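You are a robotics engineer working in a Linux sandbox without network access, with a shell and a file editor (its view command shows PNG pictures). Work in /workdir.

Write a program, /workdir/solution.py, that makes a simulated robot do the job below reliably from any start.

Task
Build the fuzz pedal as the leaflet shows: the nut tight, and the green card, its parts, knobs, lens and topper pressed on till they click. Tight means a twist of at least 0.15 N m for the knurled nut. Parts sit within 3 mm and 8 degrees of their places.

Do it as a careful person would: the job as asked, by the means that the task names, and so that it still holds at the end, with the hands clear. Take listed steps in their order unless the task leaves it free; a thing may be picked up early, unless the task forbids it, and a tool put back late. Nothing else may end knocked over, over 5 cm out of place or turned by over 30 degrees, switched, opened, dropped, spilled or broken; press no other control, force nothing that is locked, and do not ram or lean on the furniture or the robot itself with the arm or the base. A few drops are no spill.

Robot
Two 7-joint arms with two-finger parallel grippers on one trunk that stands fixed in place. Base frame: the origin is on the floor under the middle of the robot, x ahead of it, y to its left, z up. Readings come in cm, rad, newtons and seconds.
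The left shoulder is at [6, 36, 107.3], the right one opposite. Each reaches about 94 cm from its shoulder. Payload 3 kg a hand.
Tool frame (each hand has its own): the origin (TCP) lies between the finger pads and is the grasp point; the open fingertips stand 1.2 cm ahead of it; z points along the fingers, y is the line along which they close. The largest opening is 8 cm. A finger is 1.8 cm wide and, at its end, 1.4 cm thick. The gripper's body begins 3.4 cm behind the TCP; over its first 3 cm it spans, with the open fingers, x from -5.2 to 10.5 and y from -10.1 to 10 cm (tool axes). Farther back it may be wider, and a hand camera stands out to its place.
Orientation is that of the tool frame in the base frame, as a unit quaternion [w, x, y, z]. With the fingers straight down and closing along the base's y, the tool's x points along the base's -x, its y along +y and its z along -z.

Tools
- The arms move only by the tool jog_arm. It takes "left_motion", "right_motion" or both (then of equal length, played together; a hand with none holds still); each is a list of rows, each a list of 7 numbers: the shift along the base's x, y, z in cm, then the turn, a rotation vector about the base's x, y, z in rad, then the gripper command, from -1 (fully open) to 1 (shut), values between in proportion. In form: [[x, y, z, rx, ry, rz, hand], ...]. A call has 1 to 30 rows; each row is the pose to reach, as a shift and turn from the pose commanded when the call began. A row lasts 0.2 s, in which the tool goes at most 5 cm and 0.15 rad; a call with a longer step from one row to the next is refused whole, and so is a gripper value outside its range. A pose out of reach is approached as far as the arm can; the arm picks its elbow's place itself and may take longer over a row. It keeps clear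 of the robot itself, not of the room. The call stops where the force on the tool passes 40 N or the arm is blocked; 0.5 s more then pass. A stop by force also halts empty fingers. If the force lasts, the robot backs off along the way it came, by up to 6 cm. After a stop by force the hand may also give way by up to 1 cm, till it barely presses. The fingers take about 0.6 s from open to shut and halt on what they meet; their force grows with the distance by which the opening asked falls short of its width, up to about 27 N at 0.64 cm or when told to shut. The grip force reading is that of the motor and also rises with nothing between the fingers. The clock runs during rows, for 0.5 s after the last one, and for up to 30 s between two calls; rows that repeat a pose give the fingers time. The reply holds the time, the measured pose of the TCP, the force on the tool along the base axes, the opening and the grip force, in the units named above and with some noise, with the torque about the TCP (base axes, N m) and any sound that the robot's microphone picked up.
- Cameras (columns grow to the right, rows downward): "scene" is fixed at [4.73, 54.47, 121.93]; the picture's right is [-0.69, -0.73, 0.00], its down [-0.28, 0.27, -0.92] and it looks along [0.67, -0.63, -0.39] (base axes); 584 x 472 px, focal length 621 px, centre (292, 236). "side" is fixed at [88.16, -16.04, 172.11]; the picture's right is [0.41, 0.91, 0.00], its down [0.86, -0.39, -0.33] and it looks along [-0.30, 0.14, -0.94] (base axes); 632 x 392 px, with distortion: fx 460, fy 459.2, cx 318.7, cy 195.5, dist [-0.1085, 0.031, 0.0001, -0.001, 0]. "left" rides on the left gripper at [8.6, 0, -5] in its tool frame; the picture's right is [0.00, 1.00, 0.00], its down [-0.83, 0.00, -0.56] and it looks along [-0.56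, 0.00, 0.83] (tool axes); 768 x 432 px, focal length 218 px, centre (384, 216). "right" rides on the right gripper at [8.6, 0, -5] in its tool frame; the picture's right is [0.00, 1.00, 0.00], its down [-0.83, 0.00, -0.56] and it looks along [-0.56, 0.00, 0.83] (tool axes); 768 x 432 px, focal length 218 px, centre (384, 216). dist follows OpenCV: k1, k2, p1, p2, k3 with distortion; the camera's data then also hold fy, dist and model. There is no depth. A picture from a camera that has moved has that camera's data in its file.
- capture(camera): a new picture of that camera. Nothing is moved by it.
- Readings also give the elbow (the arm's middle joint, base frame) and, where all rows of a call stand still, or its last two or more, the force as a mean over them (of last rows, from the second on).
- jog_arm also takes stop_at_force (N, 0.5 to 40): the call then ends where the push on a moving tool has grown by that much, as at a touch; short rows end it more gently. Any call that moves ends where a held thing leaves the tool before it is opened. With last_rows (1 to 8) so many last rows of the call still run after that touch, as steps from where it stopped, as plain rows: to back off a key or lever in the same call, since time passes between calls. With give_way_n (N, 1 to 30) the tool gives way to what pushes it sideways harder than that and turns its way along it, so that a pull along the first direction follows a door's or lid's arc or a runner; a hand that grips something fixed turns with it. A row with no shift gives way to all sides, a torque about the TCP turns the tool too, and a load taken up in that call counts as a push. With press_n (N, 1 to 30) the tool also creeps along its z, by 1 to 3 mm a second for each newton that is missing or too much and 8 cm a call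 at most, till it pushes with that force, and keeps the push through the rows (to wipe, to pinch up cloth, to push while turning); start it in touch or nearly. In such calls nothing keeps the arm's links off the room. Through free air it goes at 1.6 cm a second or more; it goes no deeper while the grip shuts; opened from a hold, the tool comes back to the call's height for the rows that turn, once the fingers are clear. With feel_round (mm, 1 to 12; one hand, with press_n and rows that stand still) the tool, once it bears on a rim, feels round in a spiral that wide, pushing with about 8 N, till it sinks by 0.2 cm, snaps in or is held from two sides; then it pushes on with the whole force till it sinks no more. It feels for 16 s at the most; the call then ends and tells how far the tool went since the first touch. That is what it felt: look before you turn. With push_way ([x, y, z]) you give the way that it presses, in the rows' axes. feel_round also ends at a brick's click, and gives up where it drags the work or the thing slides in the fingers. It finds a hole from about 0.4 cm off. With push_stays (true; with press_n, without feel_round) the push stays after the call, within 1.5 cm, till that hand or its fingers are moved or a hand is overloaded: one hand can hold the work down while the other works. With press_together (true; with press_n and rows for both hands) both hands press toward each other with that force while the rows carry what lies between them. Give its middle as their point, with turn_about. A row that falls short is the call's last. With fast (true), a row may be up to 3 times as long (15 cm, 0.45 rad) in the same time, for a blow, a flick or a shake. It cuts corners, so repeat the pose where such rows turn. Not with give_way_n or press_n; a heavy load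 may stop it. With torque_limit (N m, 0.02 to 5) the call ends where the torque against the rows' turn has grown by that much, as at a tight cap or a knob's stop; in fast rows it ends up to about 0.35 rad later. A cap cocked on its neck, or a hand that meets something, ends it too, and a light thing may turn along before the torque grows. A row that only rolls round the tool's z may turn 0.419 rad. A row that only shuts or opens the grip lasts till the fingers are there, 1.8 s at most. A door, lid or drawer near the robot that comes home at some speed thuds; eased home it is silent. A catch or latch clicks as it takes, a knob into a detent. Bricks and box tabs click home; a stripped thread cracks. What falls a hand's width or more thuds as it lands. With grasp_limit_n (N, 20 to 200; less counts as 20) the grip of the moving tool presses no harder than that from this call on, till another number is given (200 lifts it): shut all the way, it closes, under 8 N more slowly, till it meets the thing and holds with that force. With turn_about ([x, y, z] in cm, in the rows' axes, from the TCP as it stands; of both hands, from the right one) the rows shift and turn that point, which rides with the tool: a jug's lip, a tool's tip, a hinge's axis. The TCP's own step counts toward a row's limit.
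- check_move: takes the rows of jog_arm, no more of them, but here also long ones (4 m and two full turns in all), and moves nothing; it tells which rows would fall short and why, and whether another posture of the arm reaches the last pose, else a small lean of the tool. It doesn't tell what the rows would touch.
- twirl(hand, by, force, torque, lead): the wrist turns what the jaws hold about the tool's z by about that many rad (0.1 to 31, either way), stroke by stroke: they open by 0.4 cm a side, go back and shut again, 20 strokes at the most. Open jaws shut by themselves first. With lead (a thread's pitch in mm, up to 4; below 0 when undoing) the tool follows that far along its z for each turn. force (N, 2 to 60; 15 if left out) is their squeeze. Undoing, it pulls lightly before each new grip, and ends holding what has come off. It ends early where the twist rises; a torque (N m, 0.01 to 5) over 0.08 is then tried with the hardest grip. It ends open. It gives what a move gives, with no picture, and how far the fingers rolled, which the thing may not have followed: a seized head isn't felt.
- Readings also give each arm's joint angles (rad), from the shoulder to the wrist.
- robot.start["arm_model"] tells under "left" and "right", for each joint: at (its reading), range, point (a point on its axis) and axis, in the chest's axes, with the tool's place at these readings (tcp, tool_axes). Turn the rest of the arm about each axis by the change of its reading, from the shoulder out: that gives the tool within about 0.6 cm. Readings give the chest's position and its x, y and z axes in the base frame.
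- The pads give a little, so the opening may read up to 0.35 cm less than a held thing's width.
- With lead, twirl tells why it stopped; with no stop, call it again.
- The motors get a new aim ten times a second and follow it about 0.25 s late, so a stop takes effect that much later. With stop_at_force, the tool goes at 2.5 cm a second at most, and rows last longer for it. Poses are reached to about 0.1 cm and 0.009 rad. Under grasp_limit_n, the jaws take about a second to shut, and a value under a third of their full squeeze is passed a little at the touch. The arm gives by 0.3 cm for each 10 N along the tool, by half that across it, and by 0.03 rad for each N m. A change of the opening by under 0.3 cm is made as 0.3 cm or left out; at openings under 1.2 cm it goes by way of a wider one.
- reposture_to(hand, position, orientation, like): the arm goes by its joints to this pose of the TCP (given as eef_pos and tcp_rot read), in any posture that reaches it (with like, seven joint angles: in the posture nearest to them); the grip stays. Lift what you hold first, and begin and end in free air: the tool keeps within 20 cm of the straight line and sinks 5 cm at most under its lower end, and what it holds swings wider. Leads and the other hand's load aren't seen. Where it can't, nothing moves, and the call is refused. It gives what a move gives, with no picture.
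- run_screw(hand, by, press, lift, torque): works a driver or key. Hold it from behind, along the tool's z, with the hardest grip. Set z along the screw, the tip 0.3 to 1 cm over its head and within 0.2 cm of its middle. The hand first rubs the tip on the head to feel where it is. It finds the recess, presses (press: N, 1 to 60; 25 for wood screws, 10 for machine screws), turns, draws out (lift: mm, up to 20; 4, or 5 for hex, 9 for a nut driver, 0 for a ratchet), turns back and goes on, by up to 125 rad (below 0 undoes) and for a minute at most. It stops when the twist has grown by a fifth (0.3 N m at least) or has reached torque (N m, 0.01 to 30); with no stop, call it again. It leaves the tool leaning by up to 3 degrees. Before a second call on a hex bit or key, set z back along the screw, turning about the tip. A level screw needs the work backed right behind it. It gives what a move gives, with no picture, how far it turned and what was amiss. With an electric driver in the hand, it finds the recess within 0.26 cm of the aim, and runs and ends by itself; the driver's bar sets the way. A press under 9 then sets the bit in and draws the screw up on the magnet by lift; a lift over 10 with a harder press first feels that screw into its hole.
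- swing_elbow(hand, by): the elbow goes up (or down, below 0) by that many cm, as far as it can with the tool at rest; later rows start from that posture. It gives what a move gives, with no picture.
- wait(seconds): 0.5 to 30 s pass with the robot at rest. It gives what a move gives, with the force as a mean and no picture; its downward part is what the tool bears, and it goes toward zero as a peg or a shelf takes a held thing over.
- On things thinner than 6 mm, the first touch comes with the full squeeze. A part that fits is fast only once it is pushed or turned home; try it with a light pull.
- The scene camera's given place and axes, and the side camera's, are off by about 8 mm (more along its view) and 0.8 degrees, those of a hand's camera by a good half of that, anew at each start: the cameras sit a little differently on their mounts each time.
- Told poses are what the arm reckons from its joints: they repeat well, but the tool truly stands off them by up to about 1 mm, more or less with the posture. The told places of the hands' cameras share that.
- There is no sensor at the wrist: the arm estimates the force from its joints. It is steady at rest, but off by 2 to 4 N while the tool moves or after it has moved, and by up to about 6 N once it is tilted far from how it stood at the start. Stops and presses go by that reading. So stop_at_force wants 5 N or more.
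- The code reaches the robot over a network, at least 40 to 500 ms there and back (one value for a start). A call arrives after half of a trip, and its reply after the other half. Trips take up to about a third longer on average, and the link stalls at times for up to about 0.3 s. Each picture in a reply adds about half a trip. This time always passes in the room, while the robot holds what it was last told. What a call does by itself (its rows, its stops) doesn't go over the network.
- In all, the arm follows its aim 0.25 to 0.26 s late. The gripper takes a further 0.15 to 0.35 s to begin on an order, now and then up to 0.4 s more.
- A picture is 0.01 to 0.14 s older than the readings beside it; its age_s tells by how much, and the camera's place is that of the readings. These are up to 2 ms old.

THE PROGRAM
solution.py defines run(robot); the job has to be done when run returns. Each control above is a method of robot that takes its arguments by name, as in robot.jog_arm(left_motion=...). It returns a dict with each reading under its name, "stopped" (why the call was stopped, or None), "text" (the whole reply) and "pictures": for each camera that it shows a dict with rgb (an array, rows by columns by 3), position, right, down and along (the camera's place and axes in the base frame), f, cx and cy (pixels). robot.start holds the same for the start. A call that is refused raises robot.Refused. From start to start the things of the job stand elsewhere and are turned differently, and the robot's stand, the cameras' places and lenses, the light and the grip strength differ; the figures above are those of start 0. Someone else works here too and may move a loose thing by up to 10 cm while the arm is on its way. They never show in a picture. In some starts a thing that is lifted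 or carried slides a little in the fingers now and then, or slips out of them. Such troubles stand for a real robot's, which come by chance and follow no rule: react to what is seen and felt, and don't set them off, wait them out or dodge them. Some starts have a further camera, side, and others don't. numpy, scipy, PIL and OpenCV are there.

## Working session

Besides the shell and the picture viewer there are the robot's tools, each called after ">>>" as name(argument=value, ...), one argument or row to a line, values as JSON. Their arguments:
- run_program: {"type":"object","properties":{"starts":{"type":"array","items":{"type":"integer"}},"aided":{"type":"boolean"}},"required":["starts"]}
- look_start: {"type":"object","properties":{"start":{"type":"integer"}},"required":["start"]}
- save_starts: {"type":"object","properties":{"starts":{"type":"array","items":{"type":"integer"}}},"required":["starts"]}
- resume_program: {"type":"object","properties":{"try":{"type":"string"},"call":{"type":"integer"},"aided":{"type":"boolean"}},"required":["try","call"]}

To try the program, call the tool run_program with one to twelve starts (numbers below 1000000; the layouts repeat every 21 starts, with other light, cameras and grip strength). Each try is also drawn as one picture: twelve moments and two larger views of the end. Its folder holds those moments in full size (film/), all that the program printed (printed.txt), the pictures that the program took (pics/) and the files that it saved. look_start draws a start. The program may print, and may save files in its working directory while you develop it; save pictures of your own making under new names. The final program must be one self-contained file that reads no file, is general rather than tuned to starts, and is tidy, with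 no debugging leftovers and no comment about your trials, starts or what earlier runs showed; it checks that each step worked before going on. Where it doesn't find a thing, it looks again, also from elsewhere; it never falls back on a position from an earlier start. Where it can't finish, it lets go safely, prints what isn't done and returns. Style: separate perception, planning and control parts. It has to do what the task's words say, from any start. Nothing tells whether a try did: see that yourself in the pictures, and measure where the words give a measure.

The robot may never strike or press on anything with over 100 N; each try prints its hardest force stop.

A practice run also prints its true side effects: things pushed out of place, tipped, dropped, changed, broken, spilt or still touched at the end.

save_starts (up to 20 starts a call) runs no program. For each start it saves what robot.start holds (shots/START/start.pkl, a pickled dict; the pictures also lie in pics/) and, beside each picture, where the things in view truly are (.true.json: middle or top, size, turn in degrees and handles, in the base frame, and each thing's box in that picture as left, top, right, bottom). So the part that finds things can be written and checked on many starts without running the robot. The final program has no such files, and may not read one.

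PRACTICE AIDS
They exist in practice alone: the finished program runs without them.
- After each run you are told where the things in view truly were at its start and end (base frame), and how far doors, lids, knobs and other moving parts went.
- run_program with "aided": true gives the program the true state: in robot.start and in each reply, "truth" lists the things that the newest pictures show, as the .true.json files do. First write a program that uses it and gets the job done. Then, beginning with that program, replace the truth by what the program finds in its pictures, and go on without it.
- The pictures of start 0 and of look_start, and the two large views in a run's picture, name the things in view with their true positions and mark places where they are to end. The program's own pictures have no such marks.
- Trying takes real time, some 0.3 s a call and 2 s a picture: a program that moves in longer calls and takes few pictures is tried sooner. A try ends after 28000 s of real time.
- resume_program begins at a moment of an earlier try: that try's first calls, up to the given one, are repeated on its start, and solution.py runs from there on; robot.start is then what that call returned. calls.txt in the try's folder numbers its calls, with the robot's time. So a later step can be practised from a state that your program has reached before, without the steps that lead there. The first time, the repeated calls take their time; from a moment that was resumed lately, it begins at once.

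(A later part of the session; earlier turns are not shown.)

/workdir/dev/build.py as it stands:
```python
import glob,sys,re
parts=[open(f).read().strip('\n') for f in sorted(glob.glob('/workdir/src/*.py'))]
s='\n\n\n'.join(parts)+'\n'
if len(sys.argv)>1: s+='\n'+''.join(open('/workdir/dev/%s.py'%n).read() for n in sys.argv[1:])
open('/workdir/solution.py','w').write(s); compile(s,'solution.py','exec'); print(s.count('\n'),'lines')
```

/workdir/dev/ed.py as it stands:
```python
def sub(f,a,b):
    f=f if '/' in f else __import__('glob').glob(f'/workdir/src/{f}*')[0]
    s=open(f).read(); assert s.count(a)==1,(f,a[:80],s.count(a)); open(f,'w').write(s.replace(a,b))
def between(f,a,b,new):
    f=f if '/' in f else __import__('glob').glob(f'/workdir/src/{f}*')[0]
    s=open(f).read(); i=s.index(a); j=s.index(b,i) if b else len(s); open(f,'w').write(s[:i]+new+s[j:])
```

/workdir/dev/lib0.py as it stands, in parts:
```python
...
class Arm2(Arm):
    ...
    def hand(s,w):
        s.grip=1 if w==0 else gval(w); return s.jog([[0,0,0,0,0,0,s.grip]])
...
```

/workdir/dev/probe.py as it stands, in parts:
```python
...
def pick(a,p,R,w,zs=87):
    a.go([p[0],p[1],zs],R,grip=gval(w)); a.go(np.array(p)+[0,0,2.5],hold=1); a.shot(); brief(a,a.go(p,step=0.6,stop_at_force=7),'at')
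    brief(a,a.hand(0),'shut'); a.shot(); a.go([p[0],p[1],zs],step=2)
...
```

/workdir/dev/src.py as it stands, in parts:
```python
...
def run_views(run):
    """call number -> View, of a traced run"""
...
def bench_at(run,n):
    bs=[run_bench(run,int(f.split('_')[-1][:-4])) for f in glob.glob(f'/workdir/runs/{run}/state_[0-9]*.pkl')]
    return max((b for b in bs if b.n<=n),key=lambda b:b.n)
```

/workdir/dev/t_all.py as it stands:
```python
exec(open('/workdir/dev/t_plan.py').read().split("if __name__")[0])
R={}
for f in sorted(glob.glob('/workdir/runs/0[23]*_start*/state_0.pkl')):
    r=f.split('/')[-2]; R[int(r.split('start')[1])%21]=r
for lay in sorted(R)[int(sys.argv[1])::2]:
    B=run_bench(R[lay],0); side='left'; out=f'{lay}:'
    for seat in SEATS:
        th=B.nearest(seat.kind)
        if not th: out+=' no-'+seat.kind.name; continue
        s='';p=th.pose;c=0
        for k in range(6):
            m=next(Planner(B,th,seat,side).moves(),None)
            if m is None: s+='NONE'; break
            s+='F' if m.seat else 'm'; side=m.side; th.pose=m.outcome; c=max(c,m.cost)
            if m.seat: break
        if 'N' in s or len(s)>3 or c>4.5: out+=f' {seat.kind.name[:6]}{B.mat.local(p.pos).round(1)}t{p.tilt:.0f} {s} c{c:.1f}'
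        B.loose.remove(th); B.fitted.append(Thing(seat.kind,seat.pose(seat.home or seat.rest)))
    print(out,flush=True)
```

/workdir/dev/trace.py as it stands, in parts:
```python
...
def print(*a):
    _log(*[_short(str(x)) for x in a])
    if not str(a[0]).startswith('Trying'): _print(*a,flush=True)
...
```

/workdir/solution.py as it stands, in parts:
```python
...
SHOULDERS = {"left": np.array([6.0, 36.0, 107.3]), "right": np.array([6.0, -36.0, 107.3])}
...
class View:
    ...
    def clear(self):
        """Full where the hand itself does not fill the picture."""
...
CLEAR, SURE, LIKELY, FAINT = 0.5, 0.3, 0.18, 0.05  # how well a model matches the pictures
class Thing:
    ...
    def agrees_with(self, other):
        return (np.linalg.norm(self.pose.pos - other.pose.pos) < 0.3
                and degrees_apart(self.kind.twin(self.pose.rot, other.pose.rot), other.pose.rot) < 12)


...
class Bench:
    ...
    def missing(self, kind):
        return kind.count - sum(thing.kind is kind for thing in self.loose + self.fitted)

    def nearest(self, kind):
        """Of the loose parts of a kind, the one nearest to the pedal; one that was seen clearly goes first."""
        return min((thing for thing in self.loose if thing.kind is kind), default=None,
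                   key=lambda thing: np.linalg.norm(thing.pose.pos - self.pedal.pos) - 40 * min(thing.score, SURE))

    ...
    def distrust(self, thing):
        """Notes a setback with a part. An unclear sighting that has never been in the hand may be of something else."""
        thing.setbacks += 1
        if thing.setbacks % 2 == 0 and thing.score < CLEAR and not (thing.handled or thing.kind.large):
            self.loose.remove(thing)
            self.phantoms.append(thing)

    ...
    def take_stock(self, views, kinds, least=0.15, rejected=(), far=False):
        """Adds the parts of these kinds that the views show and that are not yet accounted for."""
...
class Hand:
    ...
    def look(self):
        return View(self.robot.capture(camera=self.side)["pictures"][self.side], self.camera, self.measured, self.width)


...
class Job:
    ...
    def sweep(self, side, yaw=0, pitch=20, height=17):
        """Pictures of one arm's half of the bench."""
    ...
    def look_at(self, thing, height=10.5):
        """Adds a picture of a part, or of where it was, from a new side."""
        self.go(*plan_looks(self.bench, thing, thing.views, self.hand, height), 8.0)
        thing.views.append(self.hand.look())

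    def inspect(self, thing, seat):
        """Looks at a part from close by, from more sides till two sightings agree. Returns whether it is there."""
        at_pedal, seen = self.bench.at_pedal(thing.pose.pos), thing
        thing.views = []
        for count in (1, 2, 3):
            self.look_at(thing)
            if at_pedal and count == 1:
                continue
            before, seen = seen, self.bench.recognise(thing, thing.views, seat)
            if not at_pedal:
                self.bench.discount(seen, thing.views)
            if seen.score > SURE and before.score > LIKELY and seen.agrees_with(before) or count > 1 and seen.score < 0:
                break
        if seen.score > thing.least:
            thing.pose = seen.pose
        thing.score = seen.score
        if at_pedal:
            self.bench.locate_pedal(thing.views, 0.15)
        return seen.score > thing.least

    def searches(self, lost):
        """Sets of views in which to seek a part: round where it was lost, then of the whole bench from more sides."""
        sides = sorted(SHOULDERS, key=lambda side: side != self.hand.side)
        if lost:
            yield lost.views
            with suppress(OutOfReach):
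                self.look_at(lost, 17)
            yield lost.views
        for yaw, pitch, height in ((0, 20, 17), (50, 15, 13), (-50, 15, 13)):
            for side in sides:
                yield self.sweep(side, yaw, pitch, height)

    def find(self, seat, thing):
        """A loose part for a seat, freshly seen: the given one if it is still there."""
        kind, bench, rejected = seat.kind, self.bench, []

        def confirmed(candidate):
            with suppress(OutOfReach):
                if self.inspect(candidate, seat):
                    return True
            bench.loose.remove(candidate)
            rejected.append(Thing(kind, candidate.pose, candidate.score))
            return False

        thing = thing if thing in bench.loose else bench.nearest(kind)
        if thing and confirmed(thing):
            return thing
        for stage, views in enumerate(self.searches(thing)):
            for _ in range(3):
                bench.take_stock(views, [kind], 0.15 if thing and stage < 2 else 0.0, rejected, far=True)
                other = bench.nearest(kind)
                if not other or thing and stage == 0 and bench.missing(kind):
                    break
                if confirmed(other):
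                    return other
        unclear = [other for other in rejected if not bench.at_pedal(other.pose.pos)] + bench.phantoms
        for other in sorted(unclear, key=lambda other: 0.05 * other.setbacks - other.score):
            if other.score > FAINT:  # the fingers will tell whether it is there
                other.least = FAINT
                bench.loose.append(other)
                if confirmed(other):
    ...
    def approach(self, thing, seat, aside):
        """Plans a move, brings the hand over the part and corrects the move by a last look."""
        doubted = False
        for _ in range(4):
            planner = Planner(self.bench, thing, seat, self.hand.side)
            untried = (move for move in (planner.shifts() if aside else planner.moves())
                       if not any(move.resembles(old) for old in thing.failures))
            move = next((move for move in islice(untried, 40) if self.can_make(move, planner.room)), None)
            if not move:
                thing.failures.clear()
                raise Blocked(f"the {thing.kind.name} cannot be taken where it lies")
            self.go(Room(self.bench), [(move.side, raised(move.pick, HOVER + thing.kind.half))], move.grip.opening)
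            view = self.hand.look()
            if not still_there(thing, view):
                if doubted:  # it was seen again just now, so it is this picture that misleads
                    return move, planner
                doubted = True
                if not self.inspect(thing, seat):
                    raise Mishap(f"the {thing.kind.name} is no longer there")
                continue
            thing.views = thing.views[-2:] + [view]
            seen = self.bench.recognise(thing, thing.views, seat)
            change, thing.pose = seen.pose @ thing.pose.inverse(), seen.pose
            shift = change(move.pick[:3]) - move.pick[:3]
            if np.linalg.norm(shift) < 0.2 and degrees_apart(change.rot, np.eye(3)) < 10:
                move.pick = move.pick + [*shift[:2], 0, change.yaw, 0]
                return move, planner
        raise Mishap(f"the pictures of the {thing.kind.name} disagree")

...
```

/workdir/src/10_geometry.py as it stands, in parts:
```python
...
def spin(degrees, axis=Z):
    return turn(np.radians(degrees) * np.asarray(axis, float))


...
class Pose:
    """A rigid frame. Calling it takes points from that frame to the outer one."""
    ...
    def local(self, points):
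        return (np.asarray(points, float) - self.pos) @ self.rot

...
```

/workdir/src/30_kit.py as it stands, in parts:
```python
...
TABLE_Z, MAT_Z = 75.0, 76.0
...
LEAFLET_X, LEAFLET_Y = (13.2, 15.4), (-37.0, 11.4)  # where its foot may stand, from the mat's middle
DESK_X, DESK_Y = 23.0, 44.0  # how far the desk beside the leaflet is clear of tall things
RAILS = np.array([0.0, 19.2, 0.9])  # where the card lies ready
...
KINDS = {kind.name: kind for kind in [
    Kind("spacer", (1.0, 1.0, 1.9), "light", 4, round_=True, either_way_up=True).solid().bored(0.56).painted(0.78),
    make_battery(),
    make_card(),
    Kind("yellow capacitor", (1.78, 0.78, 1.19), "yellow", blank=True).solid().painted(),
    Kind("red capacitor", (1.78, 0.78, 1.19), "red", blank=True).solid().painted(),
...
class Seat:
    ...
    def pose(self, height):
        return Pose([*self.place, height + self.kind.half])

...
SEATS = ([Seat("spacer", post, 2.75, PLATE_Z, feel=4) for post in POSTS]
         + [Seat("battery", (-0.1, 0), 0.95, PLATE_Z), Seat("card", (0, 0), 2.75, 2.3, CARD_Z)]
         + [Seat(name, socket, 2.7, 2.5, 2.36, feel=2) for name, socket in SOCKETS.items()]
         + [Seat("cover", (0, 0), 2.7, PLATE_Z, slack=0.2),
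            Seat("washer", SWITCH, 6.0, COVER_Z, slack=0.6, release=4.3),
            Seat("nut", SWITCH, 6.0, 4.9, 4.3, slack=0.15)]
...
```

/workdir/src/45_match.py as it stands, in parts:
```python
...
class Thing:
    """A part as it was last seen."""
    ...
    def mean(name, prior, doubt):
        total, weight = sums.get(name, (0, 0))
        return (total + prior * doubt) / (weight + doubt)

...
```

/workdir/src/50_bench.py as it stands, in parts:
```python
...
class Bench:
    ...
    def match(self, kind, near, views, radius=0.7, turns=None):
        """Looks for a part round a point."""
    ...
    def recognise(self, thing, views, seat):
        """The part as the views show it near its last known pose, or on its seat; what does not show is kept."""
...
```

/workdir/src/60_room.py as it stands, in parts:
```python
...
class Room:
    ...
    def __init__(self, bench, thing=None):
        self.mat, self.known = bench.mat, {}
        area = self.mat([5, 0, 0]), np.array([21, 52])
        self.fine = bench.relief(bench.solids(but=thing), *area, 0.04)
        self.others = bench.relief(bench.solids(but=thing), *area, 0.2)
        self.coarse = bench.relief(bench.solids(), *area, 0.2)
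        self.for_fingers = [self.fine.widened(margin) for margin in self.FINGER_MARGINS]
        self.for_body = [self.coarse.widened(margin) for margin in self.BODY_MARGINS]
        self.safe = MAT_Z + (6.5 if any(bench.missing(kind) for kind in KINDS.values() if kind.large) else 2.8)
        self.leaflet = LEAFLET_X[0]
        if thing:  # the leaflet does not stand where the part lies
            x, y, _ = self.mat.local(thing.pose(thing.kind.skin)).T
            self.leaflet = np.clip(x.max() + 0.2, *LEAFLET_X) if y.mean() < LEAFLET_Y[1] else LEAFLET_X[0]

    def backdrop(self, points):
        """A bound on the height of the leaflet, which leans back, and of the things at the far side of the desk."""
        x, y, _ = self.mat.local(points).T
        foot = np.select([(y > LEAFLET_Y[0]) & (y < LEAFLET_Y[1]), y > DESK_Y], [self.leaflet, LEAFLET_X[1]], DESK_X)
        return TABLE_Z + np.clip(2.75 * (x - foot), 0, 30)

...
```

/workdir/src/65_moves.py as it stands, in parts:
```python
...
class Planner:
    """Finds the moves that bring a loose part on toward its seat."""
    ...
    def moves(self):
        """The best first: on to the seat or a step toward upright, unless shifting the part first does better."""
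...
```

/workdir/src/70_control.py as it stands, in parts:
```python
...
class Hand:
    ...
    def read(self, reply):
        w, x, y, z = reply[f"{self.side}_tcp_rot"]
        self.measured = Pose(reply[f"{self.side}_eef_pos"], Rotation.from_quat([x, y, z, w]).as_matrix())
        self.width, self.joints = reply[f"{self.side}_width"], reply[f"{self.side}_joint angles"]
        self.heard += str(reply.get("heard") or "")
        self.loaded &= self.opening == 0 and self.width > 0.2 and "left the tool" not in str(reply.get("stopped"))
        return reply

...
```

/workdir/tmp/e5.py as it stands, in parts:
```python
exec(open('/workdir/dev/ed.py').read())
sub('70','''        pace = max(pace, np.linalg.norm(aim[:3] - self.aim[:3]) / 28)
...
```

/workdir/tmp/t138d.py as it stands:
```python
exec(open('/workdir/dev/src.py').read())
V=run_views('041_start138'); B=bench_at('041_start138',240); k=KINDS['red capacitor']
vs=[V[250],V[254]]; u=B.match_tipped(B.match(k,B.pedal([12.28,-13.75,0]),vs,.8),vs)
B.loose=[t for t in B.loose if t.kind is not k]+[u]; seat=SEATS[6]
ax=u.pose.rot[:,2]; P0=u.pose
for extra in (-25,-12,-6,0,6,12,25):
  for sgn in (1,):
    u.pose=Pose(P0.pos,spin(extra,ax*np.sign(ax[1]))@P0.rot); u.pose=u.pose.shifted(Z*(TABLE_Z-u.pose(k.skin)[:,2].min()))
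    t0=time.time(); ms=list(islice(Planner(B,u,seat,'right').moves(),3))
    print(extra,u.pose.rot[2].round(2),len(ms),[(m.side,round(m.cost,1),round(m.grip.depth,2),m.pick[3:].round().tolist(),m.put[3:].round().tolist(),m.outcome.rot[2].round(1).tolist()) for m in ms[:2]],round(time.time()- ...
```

```bash
cd /workdir && cat > tmp/e1.py <<'EOF'
exec(open('/workdir/dev/ed.py').read())
sub('60','''        if thing:  # the leaflet does not stand where the part lies
            x, y, _ = self.mat.local(thing.pose(thing.kind.skin)).T
            self.leaflet = np.clip(x.max() + 0.2, *LEAFLET_X) if y.mean() < LEAFLET_Y[1] else LEAFLET_X[0]
''','''        if thing and self.mat.local(thing.pose.pos)[1] < LEAFLET_Y[1]:  # the leaflet is not where the part lies
            x, _, z = self.mat.local(thing.pose(thing.kind.skin)).T
            self.leaflet = np.clip((x - (z + MAT_Z - TABLE_Z) / LEAFLET_SLOPE).max(), *LEAFLET_X)
''')
sub('60','np.clip(2.75 * (x - foot), 0, 30)','np.clip(LEAFLET_SLOPE * (x - foot), 0, 30)')
sub('30','''DESK_X, DESK_Y =''','''LEAFLET_SLOPE = 2.75
DESK_X, DESK_Y =''')
EOF
python3 tmp/e1.py && sed -n 1,12p src/30_kit.py && cat > tmp/t159.py <<'EOF'
exec(open('/workdir/dev/src.py').read())
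V=run_views('042_start159'); B=bench_at('042_start159',240); k=KINDS['red capacitor']
ns=[n for n in V.list if 245<n<263]; print(ns)
vs=[V[n] for n in ns]; th=Thing(k,Pose(B.pedal([12.38,-13.53,-0.11]),spin(-164)@spin(90,X)))
u=B.match(k,th.pose.pos,vs,.8); u=B.recognise(u,vs,SEATS[6]); print(u.score,B.mat.local(u.pose.pos),u.pose.rot[2])
B.loose=[t for t in B.loose if t.kind is not k]+[u]; seat=SEATS[6]
P=Planner(B,u,seat,'right'); print(P.room.leaflet)
for m in islice(P.moves(),0,60,6): print(m.side,round(m.cost,1),round(m.grip.depth,2),round(m.grip.price,2),B.mat.local(m.pick[:3]).round(2),m.pick[3:].round())
EOF
python3 tmp/t159.py; python3 tmp/t138d.py
```

```text
# ---------------------------------------------------------------------------
# Models of the kit. The pedal's x runs from the switch to the pots; its heights count from the mat.
# ---------------------------------------------------------------------------

TABLE_Z, MAT_Z = 75.0, 76.0
MAT_SIZE, NEST_SIZE = np.array([21.0, 66.0]), np.array([14.7, 7.5])
LEAFLET_X, LEAFLET_Y = (13.2, 15.4), (-37.0, 11.4)  # where its foot may stand, from the mat's middle
LEAFLET_SLOPE = 2.75
DESK_X, DESK_Y = 23.0, 44.0  # how far the desk beside the leaflet is clear of tall things
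RAILS = np.array([0.0, 19.2, 0.9])  # where the card lies ready
POSTS = [(5.6, -2.0), (5.6, 2.0), (-5.6, -2.0), (-5.6, 2.0)]
POTS = [(4.6, -1.4), (4.6, 1.4), (2.0, 0.0)]
[248, 252, 256, 262]
0.33760074951959596 [ 12.359 -13.559  -0.108] [-0.776  0.631  0.02 ]
13.2
right 4.3 0.23 0.49 [ 11.68 -13.75   1.35] [ 16. -27.]
right 5.9 0.15 0.82 [ 11.75 -13.57   0.6 ] [181.  35.]
left 7.2 0.19 1.29 [ 11.83 -13.71   1.32] [-164.   51.]
right 4.3 0.23 0.49 [ 11.68 -13.75   1.35] [ 16. -27.]
-25 [-0.97 -0.22 -0.02] 3 [('right', np.float64(2.4), np.float64(0.56), [14.0, -20.0], [14.0, -32.0], [-1.0, 0.0, -0.0]), ('right', np.float64(2.3), np.float64(0.56), [14.0, -20.0], [14.0, -32.0], [-1.0, 0.0, -0.0])] 4.5
-12 [-0.9  -0.44 -0.02] 3 [('right', np.float64(3.2), np.float64(0.34), [16.0, -20.0], [-44.0, 44.0], [0.0, -1.0, -0.0]), ('right', np.float64(3.4), np.float64(0.34), [16.0, -20.0], [-74.0, 44.0], [0.0, -1.0, -0.0])] 6.3
-6 [-0.85 -0.53 -0.02] 3 [('right', np.float64(3.7), np.float64(0.29), [17.0, -20.0], [-43.0, 38.0], [0.0, -1.0, -0.0]), ('right', np.float64(3.5), np.float64(0.29), [17.0, -20.0], [-73.0, 38.0], [0.0, -1.0, -0.0])] 5.3
0 [-0.79 -0.61 -0.02] 3 [('right', np.float64(4.1), np.float64(0.21), [17.0, -20.0], [-43.0, 32.0], [0.0, -1.0, -0.0]), ('right', np.float64(4.1), np.float64(0.21), [17.0, -20.0], [17.0, 32.0], [0.0, -1.0, -0.0])] 4.0
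6 [-0.72 -0.69 -0.02] 3 [('right', np.float64(4.3), np.float64(0.13), [17.0, -20.0], [17.0, 26.0], [0.0, -1.0, -0.0]), ('right', np.float64(4.4), np.float64(0.13), [17.0, -20.0], [-13.0, 26.0], [0.0, -1.0, -0.0])] 4.1
12 [-0.64 -0.77 -0.02] 3 [('right', np.float64(4.5), np.float64(0.18), [2.0, -27.0], [2.0, 11.0], [0.0, -1.0, -0.0]), ('right', np.float64(4.3), np.float64(0.18), [2.0, -27.0], [-28.0, 11.0], [0.0, -1.0, -0.0])] 4.5
25 [-0.45 -0.89 -0.02] 3 [('right', np.float64(4.4), np.float64(0.15), [3.0, -20.0], [3.0, 6.0], [0.0, -1.0, -0.0]), ('right', np.float64(4.3), np.float64(0.15), [3.0, -20.0], [-27.0, 6.0], [0.0, -1.0, -0.0])] 5.4
```

```bash
cd /workdir && (timeout 560 python3 dev/t_all.py 0 > tmp/all0.txt & timeout 560 python3 dev/t_all.py 1 > tmp/all1.txt; wait); cat tmp/all0.txt tmp/all1.txt
```

```text
0:
2:
4:
6:
8:
10: chip[ 11.  -17.1   0.1]t102 mmF c5.0
12:
14:
16:
18:
20:
1:
3:
5:
7: yellow[-11.7 -11.4  -0.6]t90 mmmF c2.8
9:
11:
13:
15:
17:
19:
```

```bash
cd /workdir && sed -n 1,30p src/45_match.py && sed -n 1,200p src/70_control.py && grep -n "spacer\|sweep\|NOT" runs/042_start147/trace.txt | head -40
```

```text
CLEAR, SURE, LIKELY, FAINT = 0.5, 0.3, 0.18, 0.05  # how well a model matches the pictures


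class Thing:
    """A part as it was last seen."""

    def __init__(self, kind, pose, score=0.0):
        self.kind, self.pose, self.score = kind, pose, score
        self.views, self.failures, self.setbacks = [], [], 0
        self.handled = self.sank = self.clicked = False
        self.least = LIKELY  # the score that it needs to count as seen

    def agrees_with(self, other):
        return (np.linalg.norm(self.pose.pos - other.pose.pos) < 0.3
                and degrees_apart(self.kind.twin(self.pose.rot, other.pose.rot), other.pose.rot) < 12)


def resting_turns(kind):
    """The ways a small part may lie on a level top."""
    def around(rot, span):
        return [spin(yaw) @ rot for yaw in range(0, span, 15)]

    if not kind.round:
        rolls = 180 if kind.blank or kind.either_way_up else 360
        lying = [rot for roll in range(0, rolls, 90) for rot in around(spin(roll, X), 360 if kind.keyed else 180)]
        return lying + [rot for end in (90, -90)[:1 + kind.keyed] for rot in around(spin(end, Y), rolls)]
    turns = around(np.eye(3), 360) if kind.keyed else [np.eye(3)]
    if not kind.either_way_up:
        turns.append(spin(180, X))
    if kind.size[2] > 0.4 * kind.size[0]:
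# ---------------------------------------------------------------------------
# Control
# ---------------------------------------------------------------------------

EASY_POSTURE = [0.3, -0.2, 0.0, 2.2, 0.0, 1.1, 0.3]


class Mishap(Exception):
    """A move did not go as planned; the step can be tried again."""


class OutOfReach(Mishap):
    """No arm can go where it is wanted."""


class Blocked(Mishap):
    """There is no room to take a part."""


class Unfinished(Exception):
    """The job cannot go on."""


class Hand:
    """One arm, steered by aims. It keeps track of the pose last commanded, since all rows count from that."""

    def __init__(self, robot, side):
        self.robot, self.side, self.camera = robot, side, Camera()
        self.opening, self.heard, self.loaded = 8.0, "", False
        self.read(robot.start)
        self.stay(0.0)

    def read(self, reply):
        w, x, y, z = reply[f"{self.side}_tcp_rot"]
        self.measured = Pose(reply[f"{self.side}_eef_pos"], Rotation.from_quat([x, y, z, w]).as_matrix())
        self.width, self.joints = reply[f"{self.side}_width"], reply[f"{self.side}_joint angles"]
        self.heard += str(reply.get("heard") or "")
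        self.loaded &= self.opening == 0 and self.width > 0.2 and "left the tool" not in str(reply.get("stopped"))
        return reply

    @property
    def cramped(self):
        """Whether the elbow has drifted far sideways or the wrist has flipped over."""
        return abs(self.joints[2]) > 0.8 or abs(self.joints[4]) > 1.9

    def rise(self, by, pace):
        self.follow(steps_along([self.aim, raised(self.aim, by)], pace, 5))

    def stay(self, about_yaw):
        """Takes the hand to be commanded to where it stands."""
        self.commanded, rot = self.measured, self.measured.rot
        yaw = about_yaw + wrap(heading(rot[:, 1]) - 90 - about_yaw)
        self.aim = np.array([*self.measured.pos, yaw, np.degrees(np.arcsin(rot[2, 0]))])

    def rows(self, aims):
        rows, last = [], np.zeros(3)
        for aim in aims:
            short = Rotation.from_matrix(tool_axes(*aim[3:]) @ self.commanded.rot.T).as_rotvec()
            long = short * (1 - 2 * np.pi / max(np.linalg.norm(short), 1e-9))
            last = long if short.any() and np.linalg.norm(long - last) < np.linalg.norm(short - last) else short
            rows.append([*(aim[:3] - self.commanded.pos).tolist(), *last.tolist(), 1 - float(self.opening) / 4])
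        return {f"{self.side}_motion": rows}

    def reaches(self, way):
        rows = self.rows(steps_along([self.aim, *way], 100, 45)[:30])
        return "fall short" not in self.robot.check_move(**rows)["text"]

    def follow(self, aims, rows=22, **options):
        """Runs through some aims, a row each. Returns why the arm was stopped, if it was."""
        for first in range(0, len(aims), rows):
            part = aims[first:first + rows]
            reply = self.read(self.robot.jog_arm(**self.rows(part), **options))
            stopped = reply["stopped"]
            if "out of reach" in reply["text"] and np.linalg.norm(self.measured.pos - part[-1][:3]) > 0.25:
                stopped = stopped or "the arm fell short"
            if stopped:
                nearest = min(part, key=lambda aim: degrees_apart(tool_axes(*aim[3:]), self.measured.rot))
                self.stay(nearest[3])
                return stopped
            self.aim, self.commanded = np.array(part[-1]), tool_pose(part[-1])
        return None

    def travel(self, way, pace=4.2):
        """Goes through free air, coming to rest at each corner of the way."""
        aims = [aim for a, b in zip([self.aim, *way], way) for aim in steps_along([a, b], pace, 7.5) + [b]]
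        if stopped := self.follow(aims + aims[-1:]):
            raise Mishap(stopped)
        if np.linalg.norm(self.measured.pos - self.commanded.pos) > 0.12:
            self.commanded = Pose(self.measured.pos, self.commanded.rot)
        if degrees_apart(self.measured.rot, self.commanded.rot) > 0.8:
            self.commanded = Pose(self.commanded.pos, self.measured.rot)

    def creep(self, aim, pace, force):
        """Goes straight to an aim in short rows, unless a push grows to a force first. Returns whether one did."""
        sent, rot = self.commanded, tool_axes(*aim[3:])
        way = [self.aim] + steps_along([self.aim, aim], max(pace, np.linalg.norm(aim[:3] - self.aim[:3]) / 25), 5.0)
        easing = steps_along(way[-2:], 0.08, 5.0)
        stopped = self.follow(way[1:-1] + easing + [aim], 30, stop_at_force=force)
        if stopped and "as was asked" in stopped and degrees_apart(sent.rot, rot) < 0.1:
            self.aim = np.array([*aim[:2], self.measured.pos[2], *aim[3:]])
            self.commanded = tool_pose(self.aim)
        return bool(stopped)

    def hold_still(self, rows, **options):
        motion = [[0.0] * 6 + [1 - float(self.opening) / 4]] * rows
        return self.read(self.robot.jog_arm(**{f"{self.side}_motion": motion}, **options))

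    def open_to(self, opening):
        self.opening = opening
        self.hold_still(3)

    def feel_round(self, reach):
        """Presses a held part down lightly, feeling round for its way in."""
        self.hold_still(6, press_n=8, feel_round=reach, push_way=[0, 0, -1])
        self.stay(self.aim[3])

    def twirl(self, degrees, torque):
        """Turns a nut down its thread by one stroke. Returns whether the twist has risen to the torque."""
        by = float(np.radians(degrees))
        reply = self.read(self.robot.twirl(hand=self.side, by=by, force=25, torque=torque, lead=1.0))
        self.stay(self.aim[3] - degrees / 2)
        return "rose to the torque" in str(reply["stopped"])

    def unwind(self, aim):
        """Goes by the joints to a level aim at no yaw, with the elbow straight above the arm's line."""
        with suppress(self.robot.Refused):
            self.read(self.robot.reposture_to(hand=self.side, position=aim[:3].tolist(), orientation=[0, 0, 1, 0],
                                              like=EASY_POSTURE))
            self.stay(0.0)

    def look(self):
        return View(self.robot.capture(camera=self.side)["pictures"][self.side], self.camera, self.measured, self.width)
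1:[5]  sweep left
2:[24]  sweep right
3:[44] mat [64.18 -6.98 76.  ] -0.01 pedal [64.18 -6.98 76.  ] -0.05 missing [] low ['spacer (-11.36,-26.10,0.35) yaw-178 t90 s0.20']
4:[44] ===== 0 spacer cpu53 r [0.3, 1.1, 0.1, 0.9, 0.0, 1.5, 0.3]
5:[54]  NOT spacer (-11.36,-26.10,0.35) yaw-178 t90 s0.18 v3  TRUE d[22.5, 46.1, -0.5] y62 t0
6:[61]  NOT spacer (10.45,-27.83,0.50) yaw-113 t90 s-0.20 v2  TRUE d[0.7, 47.8, -0.6] y62 t0
7:[68]  NOT spacer (7.36,-20.96,0.50) yaw-36 t90 s-2.34 v2  TRUE d[3.8, 40.9, -0.6] y62 t0
8:[78]  NOT spacer (-11.44,-22.87,-0.50) yaw-179 t90 s0.13 v3  TRUE d[22.6, 42.8, 0.4] y62 t0
9:[86]  see spacer (-5.37,34.57,-0.08) yaw-3 t0 s0.68 v1  TRUE d[0.1, 0.0, -0.0] y143 t0
14:[108]  see spacer (5.68,-2.00,1.17) yaw-48 t0 s0.57 v2  TRUE d[0.0, -0.0, 0.0] y98 t0
15:[108] ===== 1 spacer cpu82 l [0.6, 0.9, 0.1, 1.3, -0.1, 0.7, 0.1]
16:[111]  see spacer (11.43,33.81,-0.52) yaw-166 t90 s0.88 v1  TRUE d[0.1, -0.1, 0.0] y17 t90
19:[129]  see spacer (-3.01,-9.02,0.50) yaw-124 t90 s0.74 v1  TRUE d[0.0, -0.1, -0.0] y16 t90
22:[146]  see spacer (-5.98,-8.89,0.95) yaw-73 t180 s0.72 v1  TRUE d[-0.0, -0.0, -0.1] y84 t180
27:[167]  see spacer (5.63,2.01,1.21) yaw-72 t179 s0.78 v2  TRUE d[-0.0, -0.0, -0.0] y83 t180
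28:[167] ===== 2 spacer cpu90 l [0.6, 0.9, -0.1, 1.4, -0.2, 0.7, 0.7]
29:[170]  see spacer (-1.52,36.88,-0.10) yaw-4 t0 s0.60 v1  TRUE d[0.0, -0.0, -0.0] y88 t0
34:[192]  see spacer (-5.59,-2.03,1.20) yaw-4 t0 s0.67 v2  TRUE d[0.0, -0.1, -0.0] y88 t0
35:[192] ===== 3 spacer cpu92 l [0.9, 0.7, -0.2, 1.6, -0.2, 0.7, 1.4]
36:[204]  NOT spacer (10.44,-32.31,0.50) yaw-91 t90 s-0.03 v3  TRUE d[-4.8, 30.3, 0.7] y98 t0
37:[211]  see spacer (2.25,-33.64,-0.41) yaw145 t86 s0.33 v2  TRUE d[3.4, 31.6, 1.6] y98 t0
39:[227]  NOT spacer (2.25,-33.64,-0.41) yaw145 t86 s0.13 v3  TRUE d[3.4, 31.6, 1.6] y98 t0
40:[227] Trying again: the spacer is no longer there.
43:[241]  NOT spacer (2.25,-33.64,-0.41) yaw145 t86 s0.17 v3  TRUE d[3.4, 31.6, 1.6] y98 t0
44:[248]  NOT spacer (6.17,-20.08,0.49) yaw152 t90 s-2.33 v2  TRUE d[-0.5, 18.0, 0.7] y98 t0
45:[251]  see spacer (0.84,-33.91,-0.52) yaw112 t90 s0.32 v1  TRUE d[4.8, 31.9, 1.7] y98 t0
47:[267]  NOT spacer (0.84,-33.91,-0.52) yaw112 t90 s0.09 v3  TRUE d[4.8, 31.9, 1.7] y98 t0
48:[267] Trying again: the spacer is no longer there.
51:[281]  NOT spacer (0.84,-33.91,-0.52) yaw112 t90 s0.17 v3  TRUE d[4.8, 31.9, 1.7] y98 t0
52:[291]  NOT spacer (-11.83,-27.06,-0.51) yaw94 t90 s0.17 v3  TRUE d[6.2, 25.0, 1.7] y88 t0
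53:[298]  NOT spacer (6.20,-20.09,0.49) yaw-16 t90 s-2.07 v2  TRUE d[-0.5, 18.1, 0.7] y98 t0
54:[308]  see spacer (2.26,-33.86,-0.41) yaw88 t89 s0.25 v3  TRUE d[3.4, 31.8, 1.6] y98 t0
56:[317]  see spacer (2.38,-33.64,-0.50) yaw90 t90 s0.36 v1  TRUE d[3.3, 31.6, 1.7] y98 t0
58:[326] Trying again: the fingers missed the spacer.
61:[340]  NOT spacer (2.37,-33.64,-0.50) yaw90 t90 s0.13 v3  TRUE d[3.3, 31.6, 1.7] y98 t0
62:[350]  NOT spacer (0.81,-33.90,-0.50) yaw-45 t90 s0.15 v3  TRUE d[4.9, 31.9, 1.7] y98 t0
63:[357]  NOT spacer (6.11,-20.07,0.49) yaw159 t90 s-2.21 v2  TRUE d[-0.4, 18.0, 0.7] y98 t0
64:[363]  NOT spacer (-11.22,-27.40,0.07) yaw-8 t70 s-0.00 v2  TRUE d[5.6, 25.3, 1.1] y88 t0
67:[378]  NOT spacer (-14.29,-21.55,-0.50) yaw-177 t90 s0.01 v3  TRUE d[8.7, 19.5, 1.7] y88 t0
70:[392]  NOT spacer (-13.41,-17.03,-0.51) yaw79 t90 s0.04 v3  TRUE d[7.8, 14.9, 1.7] y88 t0
```

```bash
cd /workdir && grep -n "handled" src/*.py dev/trace.py dev/mock.py; sed -n 40,100p runs/042_start147/trace.txt | cut -c1-150; cat dev/trace.py | head -80
```

```text
src/45_match.py:10:        self.handled = self.sank = self.clicked = False
src/50_bench.py:189:        if thing.setbacks % 2 == 0 and thing.score < CLEAR and not (thing.handled or thing.kind.large):
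src/60_room.py:59:    """The space that is free for the hand. The fingers may reach into the one part that is being handled."""
src/80_job.py:246:        thing.handled, thing.sank, thing.clicked, thing.least = True, False, False, LIKELY
[227] Trying again: the spacer is no longer there.
[228]   straighten right [-0.5, 0.5, 0.5, 2.1, -0.1, 0.4, -0.6]
[231]   -> [0.2, -0.2, 0.1, 2.4, 0.0, 1.0, 0.3]
[241]  NOT spacer (2.25,-33.64,-0.41) yaw145 t86 s0.17 v3  TRUE d[3.4, 31.6, 1.6] y98 t0
[248]  NOT spacer (6.17,-20.08,0.49) yaw152 t90 s-2.33 v2  TRUE d[-0.5, 18.0, 0.7] y98 t0
[251]  see spacer (0.84,-33.91,-0.52) yaw112 t90 s0.32 v1  TRUE d[4.8, 31.9, 1.7] y98 t0
[256]   hover doubt  TRUE d[4.8, 31.9, 1.7] y98 t0
[267]  NOT spacer (0.84,-33.91,-0.52) yaw112 t90 s0.09 v3  TRUE d[4.8, 31.9, 1.7] y98 t0
[267] Trying again: the spacer is no longer there.
[268]   straighten right [-0.3, 0.4, 0.3, 2.2, 0.1, 0.4, -0.8]
[271]   -> [0.2, -0.2, 0.1, 2.4, 0.0, 1.0, 0.3]
[281]  NOT spacer (0.84,-33.91,-0.52) yaw112 t90 s0.17 v3  TRUE d[4.8, 31.9, 1.7] y98 t0
[291]  NOT spacer (-11.83,-27.06,-0.51) yaw94 t90 s0.17 v3  TRUE d[6.2, 25.0, 1.7] y88 t0
[298]  NOT spacer (6.20,-20.09,0.49) yaw-16 t90 s-2.07 v2  TRUE d[-0.5, 18.1, 0.7] y98 t0
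[308]  see spacer (2.26,-33.86,-0.41) yaw88 t89 s0.25 v3  TRUE d[3.4, 31.8, 1.6] y98 t0
[313]   hover doubt  TRUE d[3.4, 31.8, 1.6] y98 t0
[317]  see spacer (2.38,-33.64,-0.50) yaw90 t90 s0.36 v1  TRUE d[3.3, 31.6, 1.7] y98 t0
[322]  MAT r c1.2 d0.54 p0.0 w1.90 (2.37,-34.39,0.32)y90p0 > (-3.02,-11.24,1.33)y90p0  TRUE d[3.3, 31.6, 1.7] y98 t0
[326] Trying again: the fingers missed the spacer.
[327]   straighten right [-0.6, 0.7, 0.5, 2.0, -0.5, 0.6, -1.3]
[330]   -> [0.2, -0.2, 0.1, 2.4, 0.0, 1.0, 0.3]
[340]  NOT spacer (2.37,-33.64,-0.50) yaw90 t90 s0.13 v3  TRUE d[3.3, 31.6, 1.7] y98 t0
[350]  NOT spacer (0.81,-33.90,-0.50) yaw-45 t90 s0.15 v3  TRUE d[4.9, 31.9, 1.7] y98 t0
[357]  NOT spacer (6.11,-20.07,0.49) yaw159 t90 s-2.21 v2  TRUE d[-0.4, 18.0, 0.7] y98 t0
[363]  NOT spacer (-11.22,-27.40,0.07) yaw-8 t70 s-0.00 v2  TRUE d[5.6, 25.3, 1.1] y88 t0
[372]   straighten right [-0.8, 0.3, 0.9, 2.6, -0.1, 0.5, -1.9]
[375]   -> [0.2, -0.2, 0.1, 2.4, 0.0, 1.0, 0.3]
[378]  NOT spacer (-14.29,-21.55,-0.50) yaw-177 t90 s0.01 v3  TRUE d[8.7, 19.5, 1.7] y88 t0
[385]   straighten right [-1.0, 0.6, 1.1, 2.5, -0.6, 0.6, -1.4]
[388]   -> [0.2, -0.2, 0.1, 2.4, 0.0, 1.0, 0.3]
[392]  NOT spacer (-13.41,-17.03,-0.51) yaw79 t90 s0.04 v3  TRUE d[7.8, 14.9, 1.7] y88 t0
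[392]  sweep right 0 20 17
[421]  NOT spacer (5.55,-8.69,1.10) yaw1 t90 s0.10 v3  TRUE d[0.2, 6.7, 0.1] y98 t0
[431]  NOT spacer (-10.94,-20.57,0.20) yaw74 t90 s-0.07 v3  TRUE d[5.3, 18.5, 1.0] y88 t0
[438]  NOT spacer (-3.62,23.41,0.95) yaw5 t0 s-0.37 v2  TRUE d[14.8, -3.4, -1.0] y62 t0
[438]  sweep left 0 20 17
[460]  see spacer (11.13,20.00,-0.07) yaw0 t0 s0.65 v1  TRUE d[0.0, -0.0, -0.0] y62 t0
[465]  FIT l c1.0 d0.71 p0.0 w1.00 (11.12,20.00,1.32)y-45p0 > (-5.60,2.00,2.64)y-45p0  TRUE d[0.0, -0.0, -0.0] y62 t0
[470]   load w0.86  TRUE d[-0.0, 0.0, -0.0] y63 t0
[472]     jog 7 (-5.51,1.96,2.65) F [-1.0, -1.0, 1.0] w0.86  touch   
[472]   let go (-5.51,1.95,0.31)
[483]  see spacer (-5.59,2.01,1.24) yaw1 t1 s0.52 v2  TRUE d[0.0, -0.1, -0.0] y63 t0
[483] ===== 4 battery cpu224 r [-0.0, 0.6, 0.6, 2.0, -0.1, 0.7, -1.5]
[487]  see battery (8.22,28.25,0.86) yaw98 t0 s0.95 v1  TRUE d[-0.0, 0.0, 0.0] y98 t0
[492]  FIT l c0.6 d0.73 p0.0 w4.56 (8.22,28.24,1.93)y9p0 > (-0.10,0.00,2.22)y-90p0  TRUE d[-0.0, 0.0, 0.1] y98 t0
[497]   load w4.75  TRUE d[0.0, 0.0, 0.1] y0 t0
[499]     jog 7 (-0.07,0.01,2.75) F [-1.0, -0.0, 2.0] w4.75  touch   
[500]     jog feel (-0.02,-0.19,2.16) F [-1.0, 0.0, 2.0] w4.75  sank/held [' [0.05, -0.21, -0.6]']  
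[500]   let go (-0.02,-0.20,0.24)
[510]  see battery (-0.12,-0.02,1.05) yaw-1 t1 s1.15 v2  TRUE d[0.1, -0.0, 0.2] y0 t0
[510] ===== 5 card cpu227 l [1.0, 0.9, -0.5, 1.4, 0.2, 0.8, 1.1]
[513]  see card (-0.00,19.23,0.89) yaw0 t0 s0.72 v1  TRUE d[0.0, -0.1, 1.9] y0 t0
[517]  FIT l c0.0 d0.78 p0.0 w5.00 (-0.01,19.23,1.34)y0p0 > (0.00,0.00,2.83)y-0p0  TRUE d[0.0, -0.1, 1.9] y0 t0
[522]   load w4.9  TRUE d[0.0, -0.1, 2.0] y0 t0
[524]     jog 7 (-0.02,0.01,2.76) F [-1.0, -0.0, 2.0] w4.9  touch   
[524]   let go (-0.01,0.01,2.23)
[535]  see card (0.02,0.01,2.35) yaw0 t0 s0.81 v2  TRUE d[0.0, -0.1, 1.9] y0 t0
[539]   push 20 proud -0.06 snap
[539] ===== 6 red capacitor cpu229 l [0.8, 0.9, -0.2, 1.5, 0.2, 0.8, 0.5]
[543]  see red capacitor (3.60,-27.74,0.41) yaw156 t90 s0.68 v1  TRUE d[0.0, -0.0, -0.0] y156 t90
[548]  MAT r c0.6 d0.63 p0.0 w1.19 (3.61,-27.74,1.32)y-25p0 > (-0.01,-21.00,1.33)y-24p0  TRUE d[0.0, -0.0, -0.0] y156 t90
import time as _time, pickle as _pickle, traceback as _tb
_S=dict(t=0,truth={},job=None,n=0,views=[])
_print=print
def _log(*a):
    with open('trace.txt','a') as f: _print(f"[{_S['n']}]",*a,file=f)
def print(*a):
    _log(*[_short(str(x)) for x in a])
    if not str(a[0]).startswith('Trying'): _print(*a,flush=True)
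def _m(p): b=_S['job'].bench; return '('+','.join(f'{v:.2f}' for v in (b.pedal.local(p[:3]) if b else p[:3]))+')'
def _aim(a): return _m(a)+f'y{a[3]:.0f}p{a[4]:.0f}'
def _th(t): return f'{t.kind.name} {_m(t.pose.pos)} yaw{t.pose.yaw:.0f} t{t.pose.tilt:.0f} s{t.score:.2f}'
def _true(kind,pos):
    T=[t for t in _S['truth'] if kind.name.split()[-1] in t['name']]
    if not T: return ''
    t=min(T,key=lambda t:np.linalg.norm(np.array(t['centre'])[:2]-pos[:2]))
    return f" TRUE d{(np.array(t['centre'])-pos).round(1).tolist()} y{wrap(t['yaw']+90):.0f} t{t['tilt']}"
import re as _re
def _short(s):
    s=_re.sub(r'stopped in row \d+ \(\w+ hand\): ','',s).split('; the commanded')[0]
    return {'the force on the tool changed by as much as was asked':'touch','it sank and bears again, or is held from two sides':'sank/held'}.get(s,s[:90])
class _Robot:
    def __init__(s,r): s._r=r; s.start=r.start; s.Refused=r.Refused
    def __getattr__(s,name):
        f=getattr(s._r,name)
        def call(**k):
            r=f(**k); _S['n']+=1; _S['t']=r.get('time',_S['t'])
            if name=='capture' and r.get('truth') is not None: _S['truth']=r['truth']
            side=k.get('hand') or ('left' if 'left_motion' in k else 'right')
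            if name=='jog_arm': _S['q']=r.get(side+'_joint angles',r.get(side+'_joint_angles',[0]))
            if name=='twirl': _S['tw']=_S.get('tw',0)+1
            if name=='check_move':
                if 'fall short' in r['text']: _log('   short',r['text'].split('(',1)[1][:70])
            elif name!='capture' and (r.get('stopped') or r.get('heard') or 'feel_round' in k or 'out of reach' in r['text'] ) and not (name=='jog_arm' and k.get('stop_at_force',0)>15 and 'asked' in str(r.get('stopped'))):
                x=[l for l in r['text'].split('\n') if 'since the first' in l or 'rolled' in l or 'out of reach' in l]
                _log('   ',name[:3],'feel' if 'feel_round' in k else k.get('stop_at_force',''),_m(np.array(r[side+'_eef_pos'])),'F',np.round(r[side+'_wrist_force']).tolist(),f"w{r[side+'_width']}",r.get('heard') or '',
                     _short(str(r.get('stopped'))),[l.split(':')[-1] for l in x] or '', f"stroke {_S['tw']}" if name=='twirl' else '', np.round(_S['q'],1).tolist() if 'blocked' in str(r.get('stopped')) or '40 N' in str(r.get('stopped')) else '')
            return r
        return call
def _wrap(owner,name,after=None,before=None):
    f=owner[name] if isinstance(owner,dict) else getattr(owner,name)
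    def g(*a,**k):
        if before: before(*a,**k)
        r=f(*a,**k)
        if after: after(r,*a,**k)
        return r
    owner.__setitem__(name,g) if isinstance(owner,dict) else setattr(owner,name,g)
def _save(job,tag):
    b=job.bench; P=lambda p:(p.pos,p.rot); L=lambda ts:[(t.kind.name,P(t.pose),t.score) for t in ts]
    _pickle.dump(dict(mat=P(b.mat),pedal=P(b.pedal),loose=L(b.loose),fitted=L(b.fitted),side=job.hand.side,n=_S['n'],
        hands={s:(P(h.camera.mount),h.camera.gain,h.aim,P(h.commanded),h.opening) for s,h in job.hands.items()}),open(f'state_{tag}.pkl','wb'))
def _restore(job,f):
    d=_pickle.load(open(f,'rb')); b=job.bench=Bench(Pose(*d['mat'])); b.pedal=Pose(*d['pedal'])
    b.loose,b.fitted=([Thing(KINDS[n],Pose(*p),s) for n,p,s in d[k]] for k in('loose','fitted')); job.hand=job.hands[d['side']]
    for s,(m,g,a,c,o) in d['hands'].items():
        h=job.hands[s]; h.camera.mount,h.camera.gain,h.aim,h.commanded,h.opening=Pose(*m),g,a,Pose(*c),o
def _looked(v,h): _S['views'].append((_S['n'],h.side,v.opening,(v.hand.pos,v.hand.rot),_S['truth'])); v.n=_S['n']; _pickle.dump(_S['views'],open('views.pkl','wb'))
_wrap(Hand,'look',_looked)
_wrap(Job,'__init__',lambda r,j,*a:_S.update(job=j))
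_wrap(Job,'survey',lambda r,j:_log('mat',j.bench.mat.pos.round(2),f'{j.bench.mat.yaw:.2f}','pedal',j.bench.pedal.pos.round(2),f'{j.bench.pedal.yaw:.2f}','missing',[k.name for k in KINDS.values() if j.bench.missing(k)],'low',[_th(t) for t in j.bench.loose if t.score<.25]))
_wrap(Job,'install',before=lambda j,s:(_log('=====',len(j.bench.fitted),s.kind.name,f'cpu{_time.process_time():.0f}',j.hand.side[0],np.round(_S['q'],1).tolist()),_save(j,len(j.bench.fitted))))
_wrap(Job,'inspect',lambda r,j,t,s:_log(' see' if r else ' NOT',_th(t),f'v{len(t.views)}',_true(t.kind,t.pose.pos)))
_wrap(Job,'sweep',before=lambda j,*a:_log(' sweep',*a))
def _appr(r,j,t,s,*a):
    m=r[0]; g=m.grip; _log(' FIT' if m.seat else ' MAT',m.side[0],f'c{m.cost:.1f} d{g.depth:.2f} p{g.price:.1f} w{g.width:.2f}',_aim(m.pick),'>',_aim(m.put),_true(t.kind,t.pose.pos))
_wrap(Job,'approach',_appr)
_wrap(Job,'insert',before=lambda j,m,p:_S.update(load=m.grip))
def _load(v,h):
    g=_S.pop('load',None)
    if g: _log(f'  load w{v.opening}',_true(g.thing.kind,(v.hand@g.held).pos))
_wrap(Hand,'look',_load)
_wrap(Job,'straighten',lambda r,j,h:_log('  ->',np.round(h.joints,1).tolist()),lambda j,h:_log('  straighten',h.side,np.round(h.joints,1).tolist()))
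_wrap(Job,'push',lambda r,j,h,f:_log(f'  push {f} proud {r:.2f}',j.hand.heard))
_wrap(globals(),'still_there',lambda r,t,v:r or _log('  hover doubt',_true(t.kind,t.pose.pos)))
_wrap(Job,'let_go',before=lambda j,g,o:_log('  let go',_m((j.hand.measured@g.held).pos-g.thing.kind.half*Z)))
_run=run
def run(robot):
    try: _run(_Robot(robot))
    except Exception: _log(_tb.format_exc()[-1500:])
    _log('END',f'cpu{_time.process_time():.0f} t{_S["t"]:.0f} mem{__import__("resource").getrusage(0).ru_maxrss//1024}')
```

```bash
cd /workdir && cat > tmp/e2.py <<'EOF'
exec(open('/workdir/dev/ed.py').read())
sub('45','''        self.handled = self.sank = self.clicked = False
''','''        self.sank = self.clicked = False
        self.certain = score > CLEAR  # it has been seen clearly, or held
        self.hemmed_in = 0  # how often no way to take it was found
''')
sub('50','''An unclear sighting that has never been in the hand may be of something else."""''','''One that has never been certain may be something else."""''')
sub('50','thing.setbacks % 2 == 0 and thing.score < CLEAR and not (thing.handled or thing.kind.large)','thing.setbacks % 2 == 0 and not (thing.certain or thing.kind.large)')
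sub('80','thing.handled, thing.sank','thing.certain, thing.sank')
sub('80','''            if seen.score > SURE and before.score > LIKELY and seen.agrees_with(before) or count > 1 and seen.score < 0:
                break
''','''            agreed = before.score > LIKELY and seen.agrees_with(before)
            if agreed and seen.score > (CLEAR if count == 1 else SURE) or count > 1 and seen.score < 0:
                break
''')
sub('80','''        thing.score = seen.score
''','''        thing.score, thing.certain = seen.score, thing.certain or seen.score > CLEAR
''')
between('80','    def searches(self, lost):','    def find(self','''    def searches(self, lost):
        """Sets of views in which to seek a part: round where it was lost, then of the whole bench from more sides.

        With each comes the score that makes a sighting worth a closer look.
        """
        if lost:
            yield lost.views, 0.15
            with suppress(OutOfReach):
                self.look_at(lost, 17)
            yield lost.views, 0.15
        for attitude in ((0, 20, 17), (50, 15, 13), (-50, 15, 13)):
            near, far = sorted(SHOULDERS, key=lambda side: side != self.hand.side)
            views = self.sweep(near, *attitude)
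            yield views, SURE
            yield views + self.sweep(far, *attitude), 0.0

''')
sub('80','''        for stage, views in enumerate(self.searches(thing)):
            for _ in range(3):
                bench.take_stock(views, [kind], 0.15 if thing and stage < 2 else 0.0, rejected, far=True)
                other = bench.nearest(kind)
                if not other or thing and stage == 0 and bench.missing(kind):
''','''        lost = thing if thing and thing.certain else None
        for stage, (views, least) in enumerate(self.searches(lost)):
            for _ in range(3 if least else 5):
                bench.take_stock(views, [kind], least, rejected, far=True)
                other = bench.nearest(kind)
                if not other or lost and stage == 0 and bench.missing(kind):
''')
sub('80','''                thing.failures.clear()
''','''                thing.failures, thing.hemmed_in = [], thing.hemmed_in + 1
''')
sub('60','''            self.leaflet = np.clip((x - (z + MAT_Z - TABLE_Z) / LEAFLET_SLOPE).max(), *LEAFLET_X)
''','''            foot = (x - (z + MAT_Z - TABLE_Z) / LEAFLET_SLOPE).max()
            self.leaflet = np.clip(foot + min(0.2 * thing.hemmed_in, 0.6), *LEAFLET_X)
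''')
EOF
python3 tmp/e2.py && python3 dev/build.py && python3 dev/mock.py 42 | tail -5; awk 'length>120' solution.py
```

```text
2285 lines
The pedal is built.
```

```bash
cd /workdir && cp solution.py keep/solution_043.py && cp -r src keep/src_043
```

```text
(no output)
```

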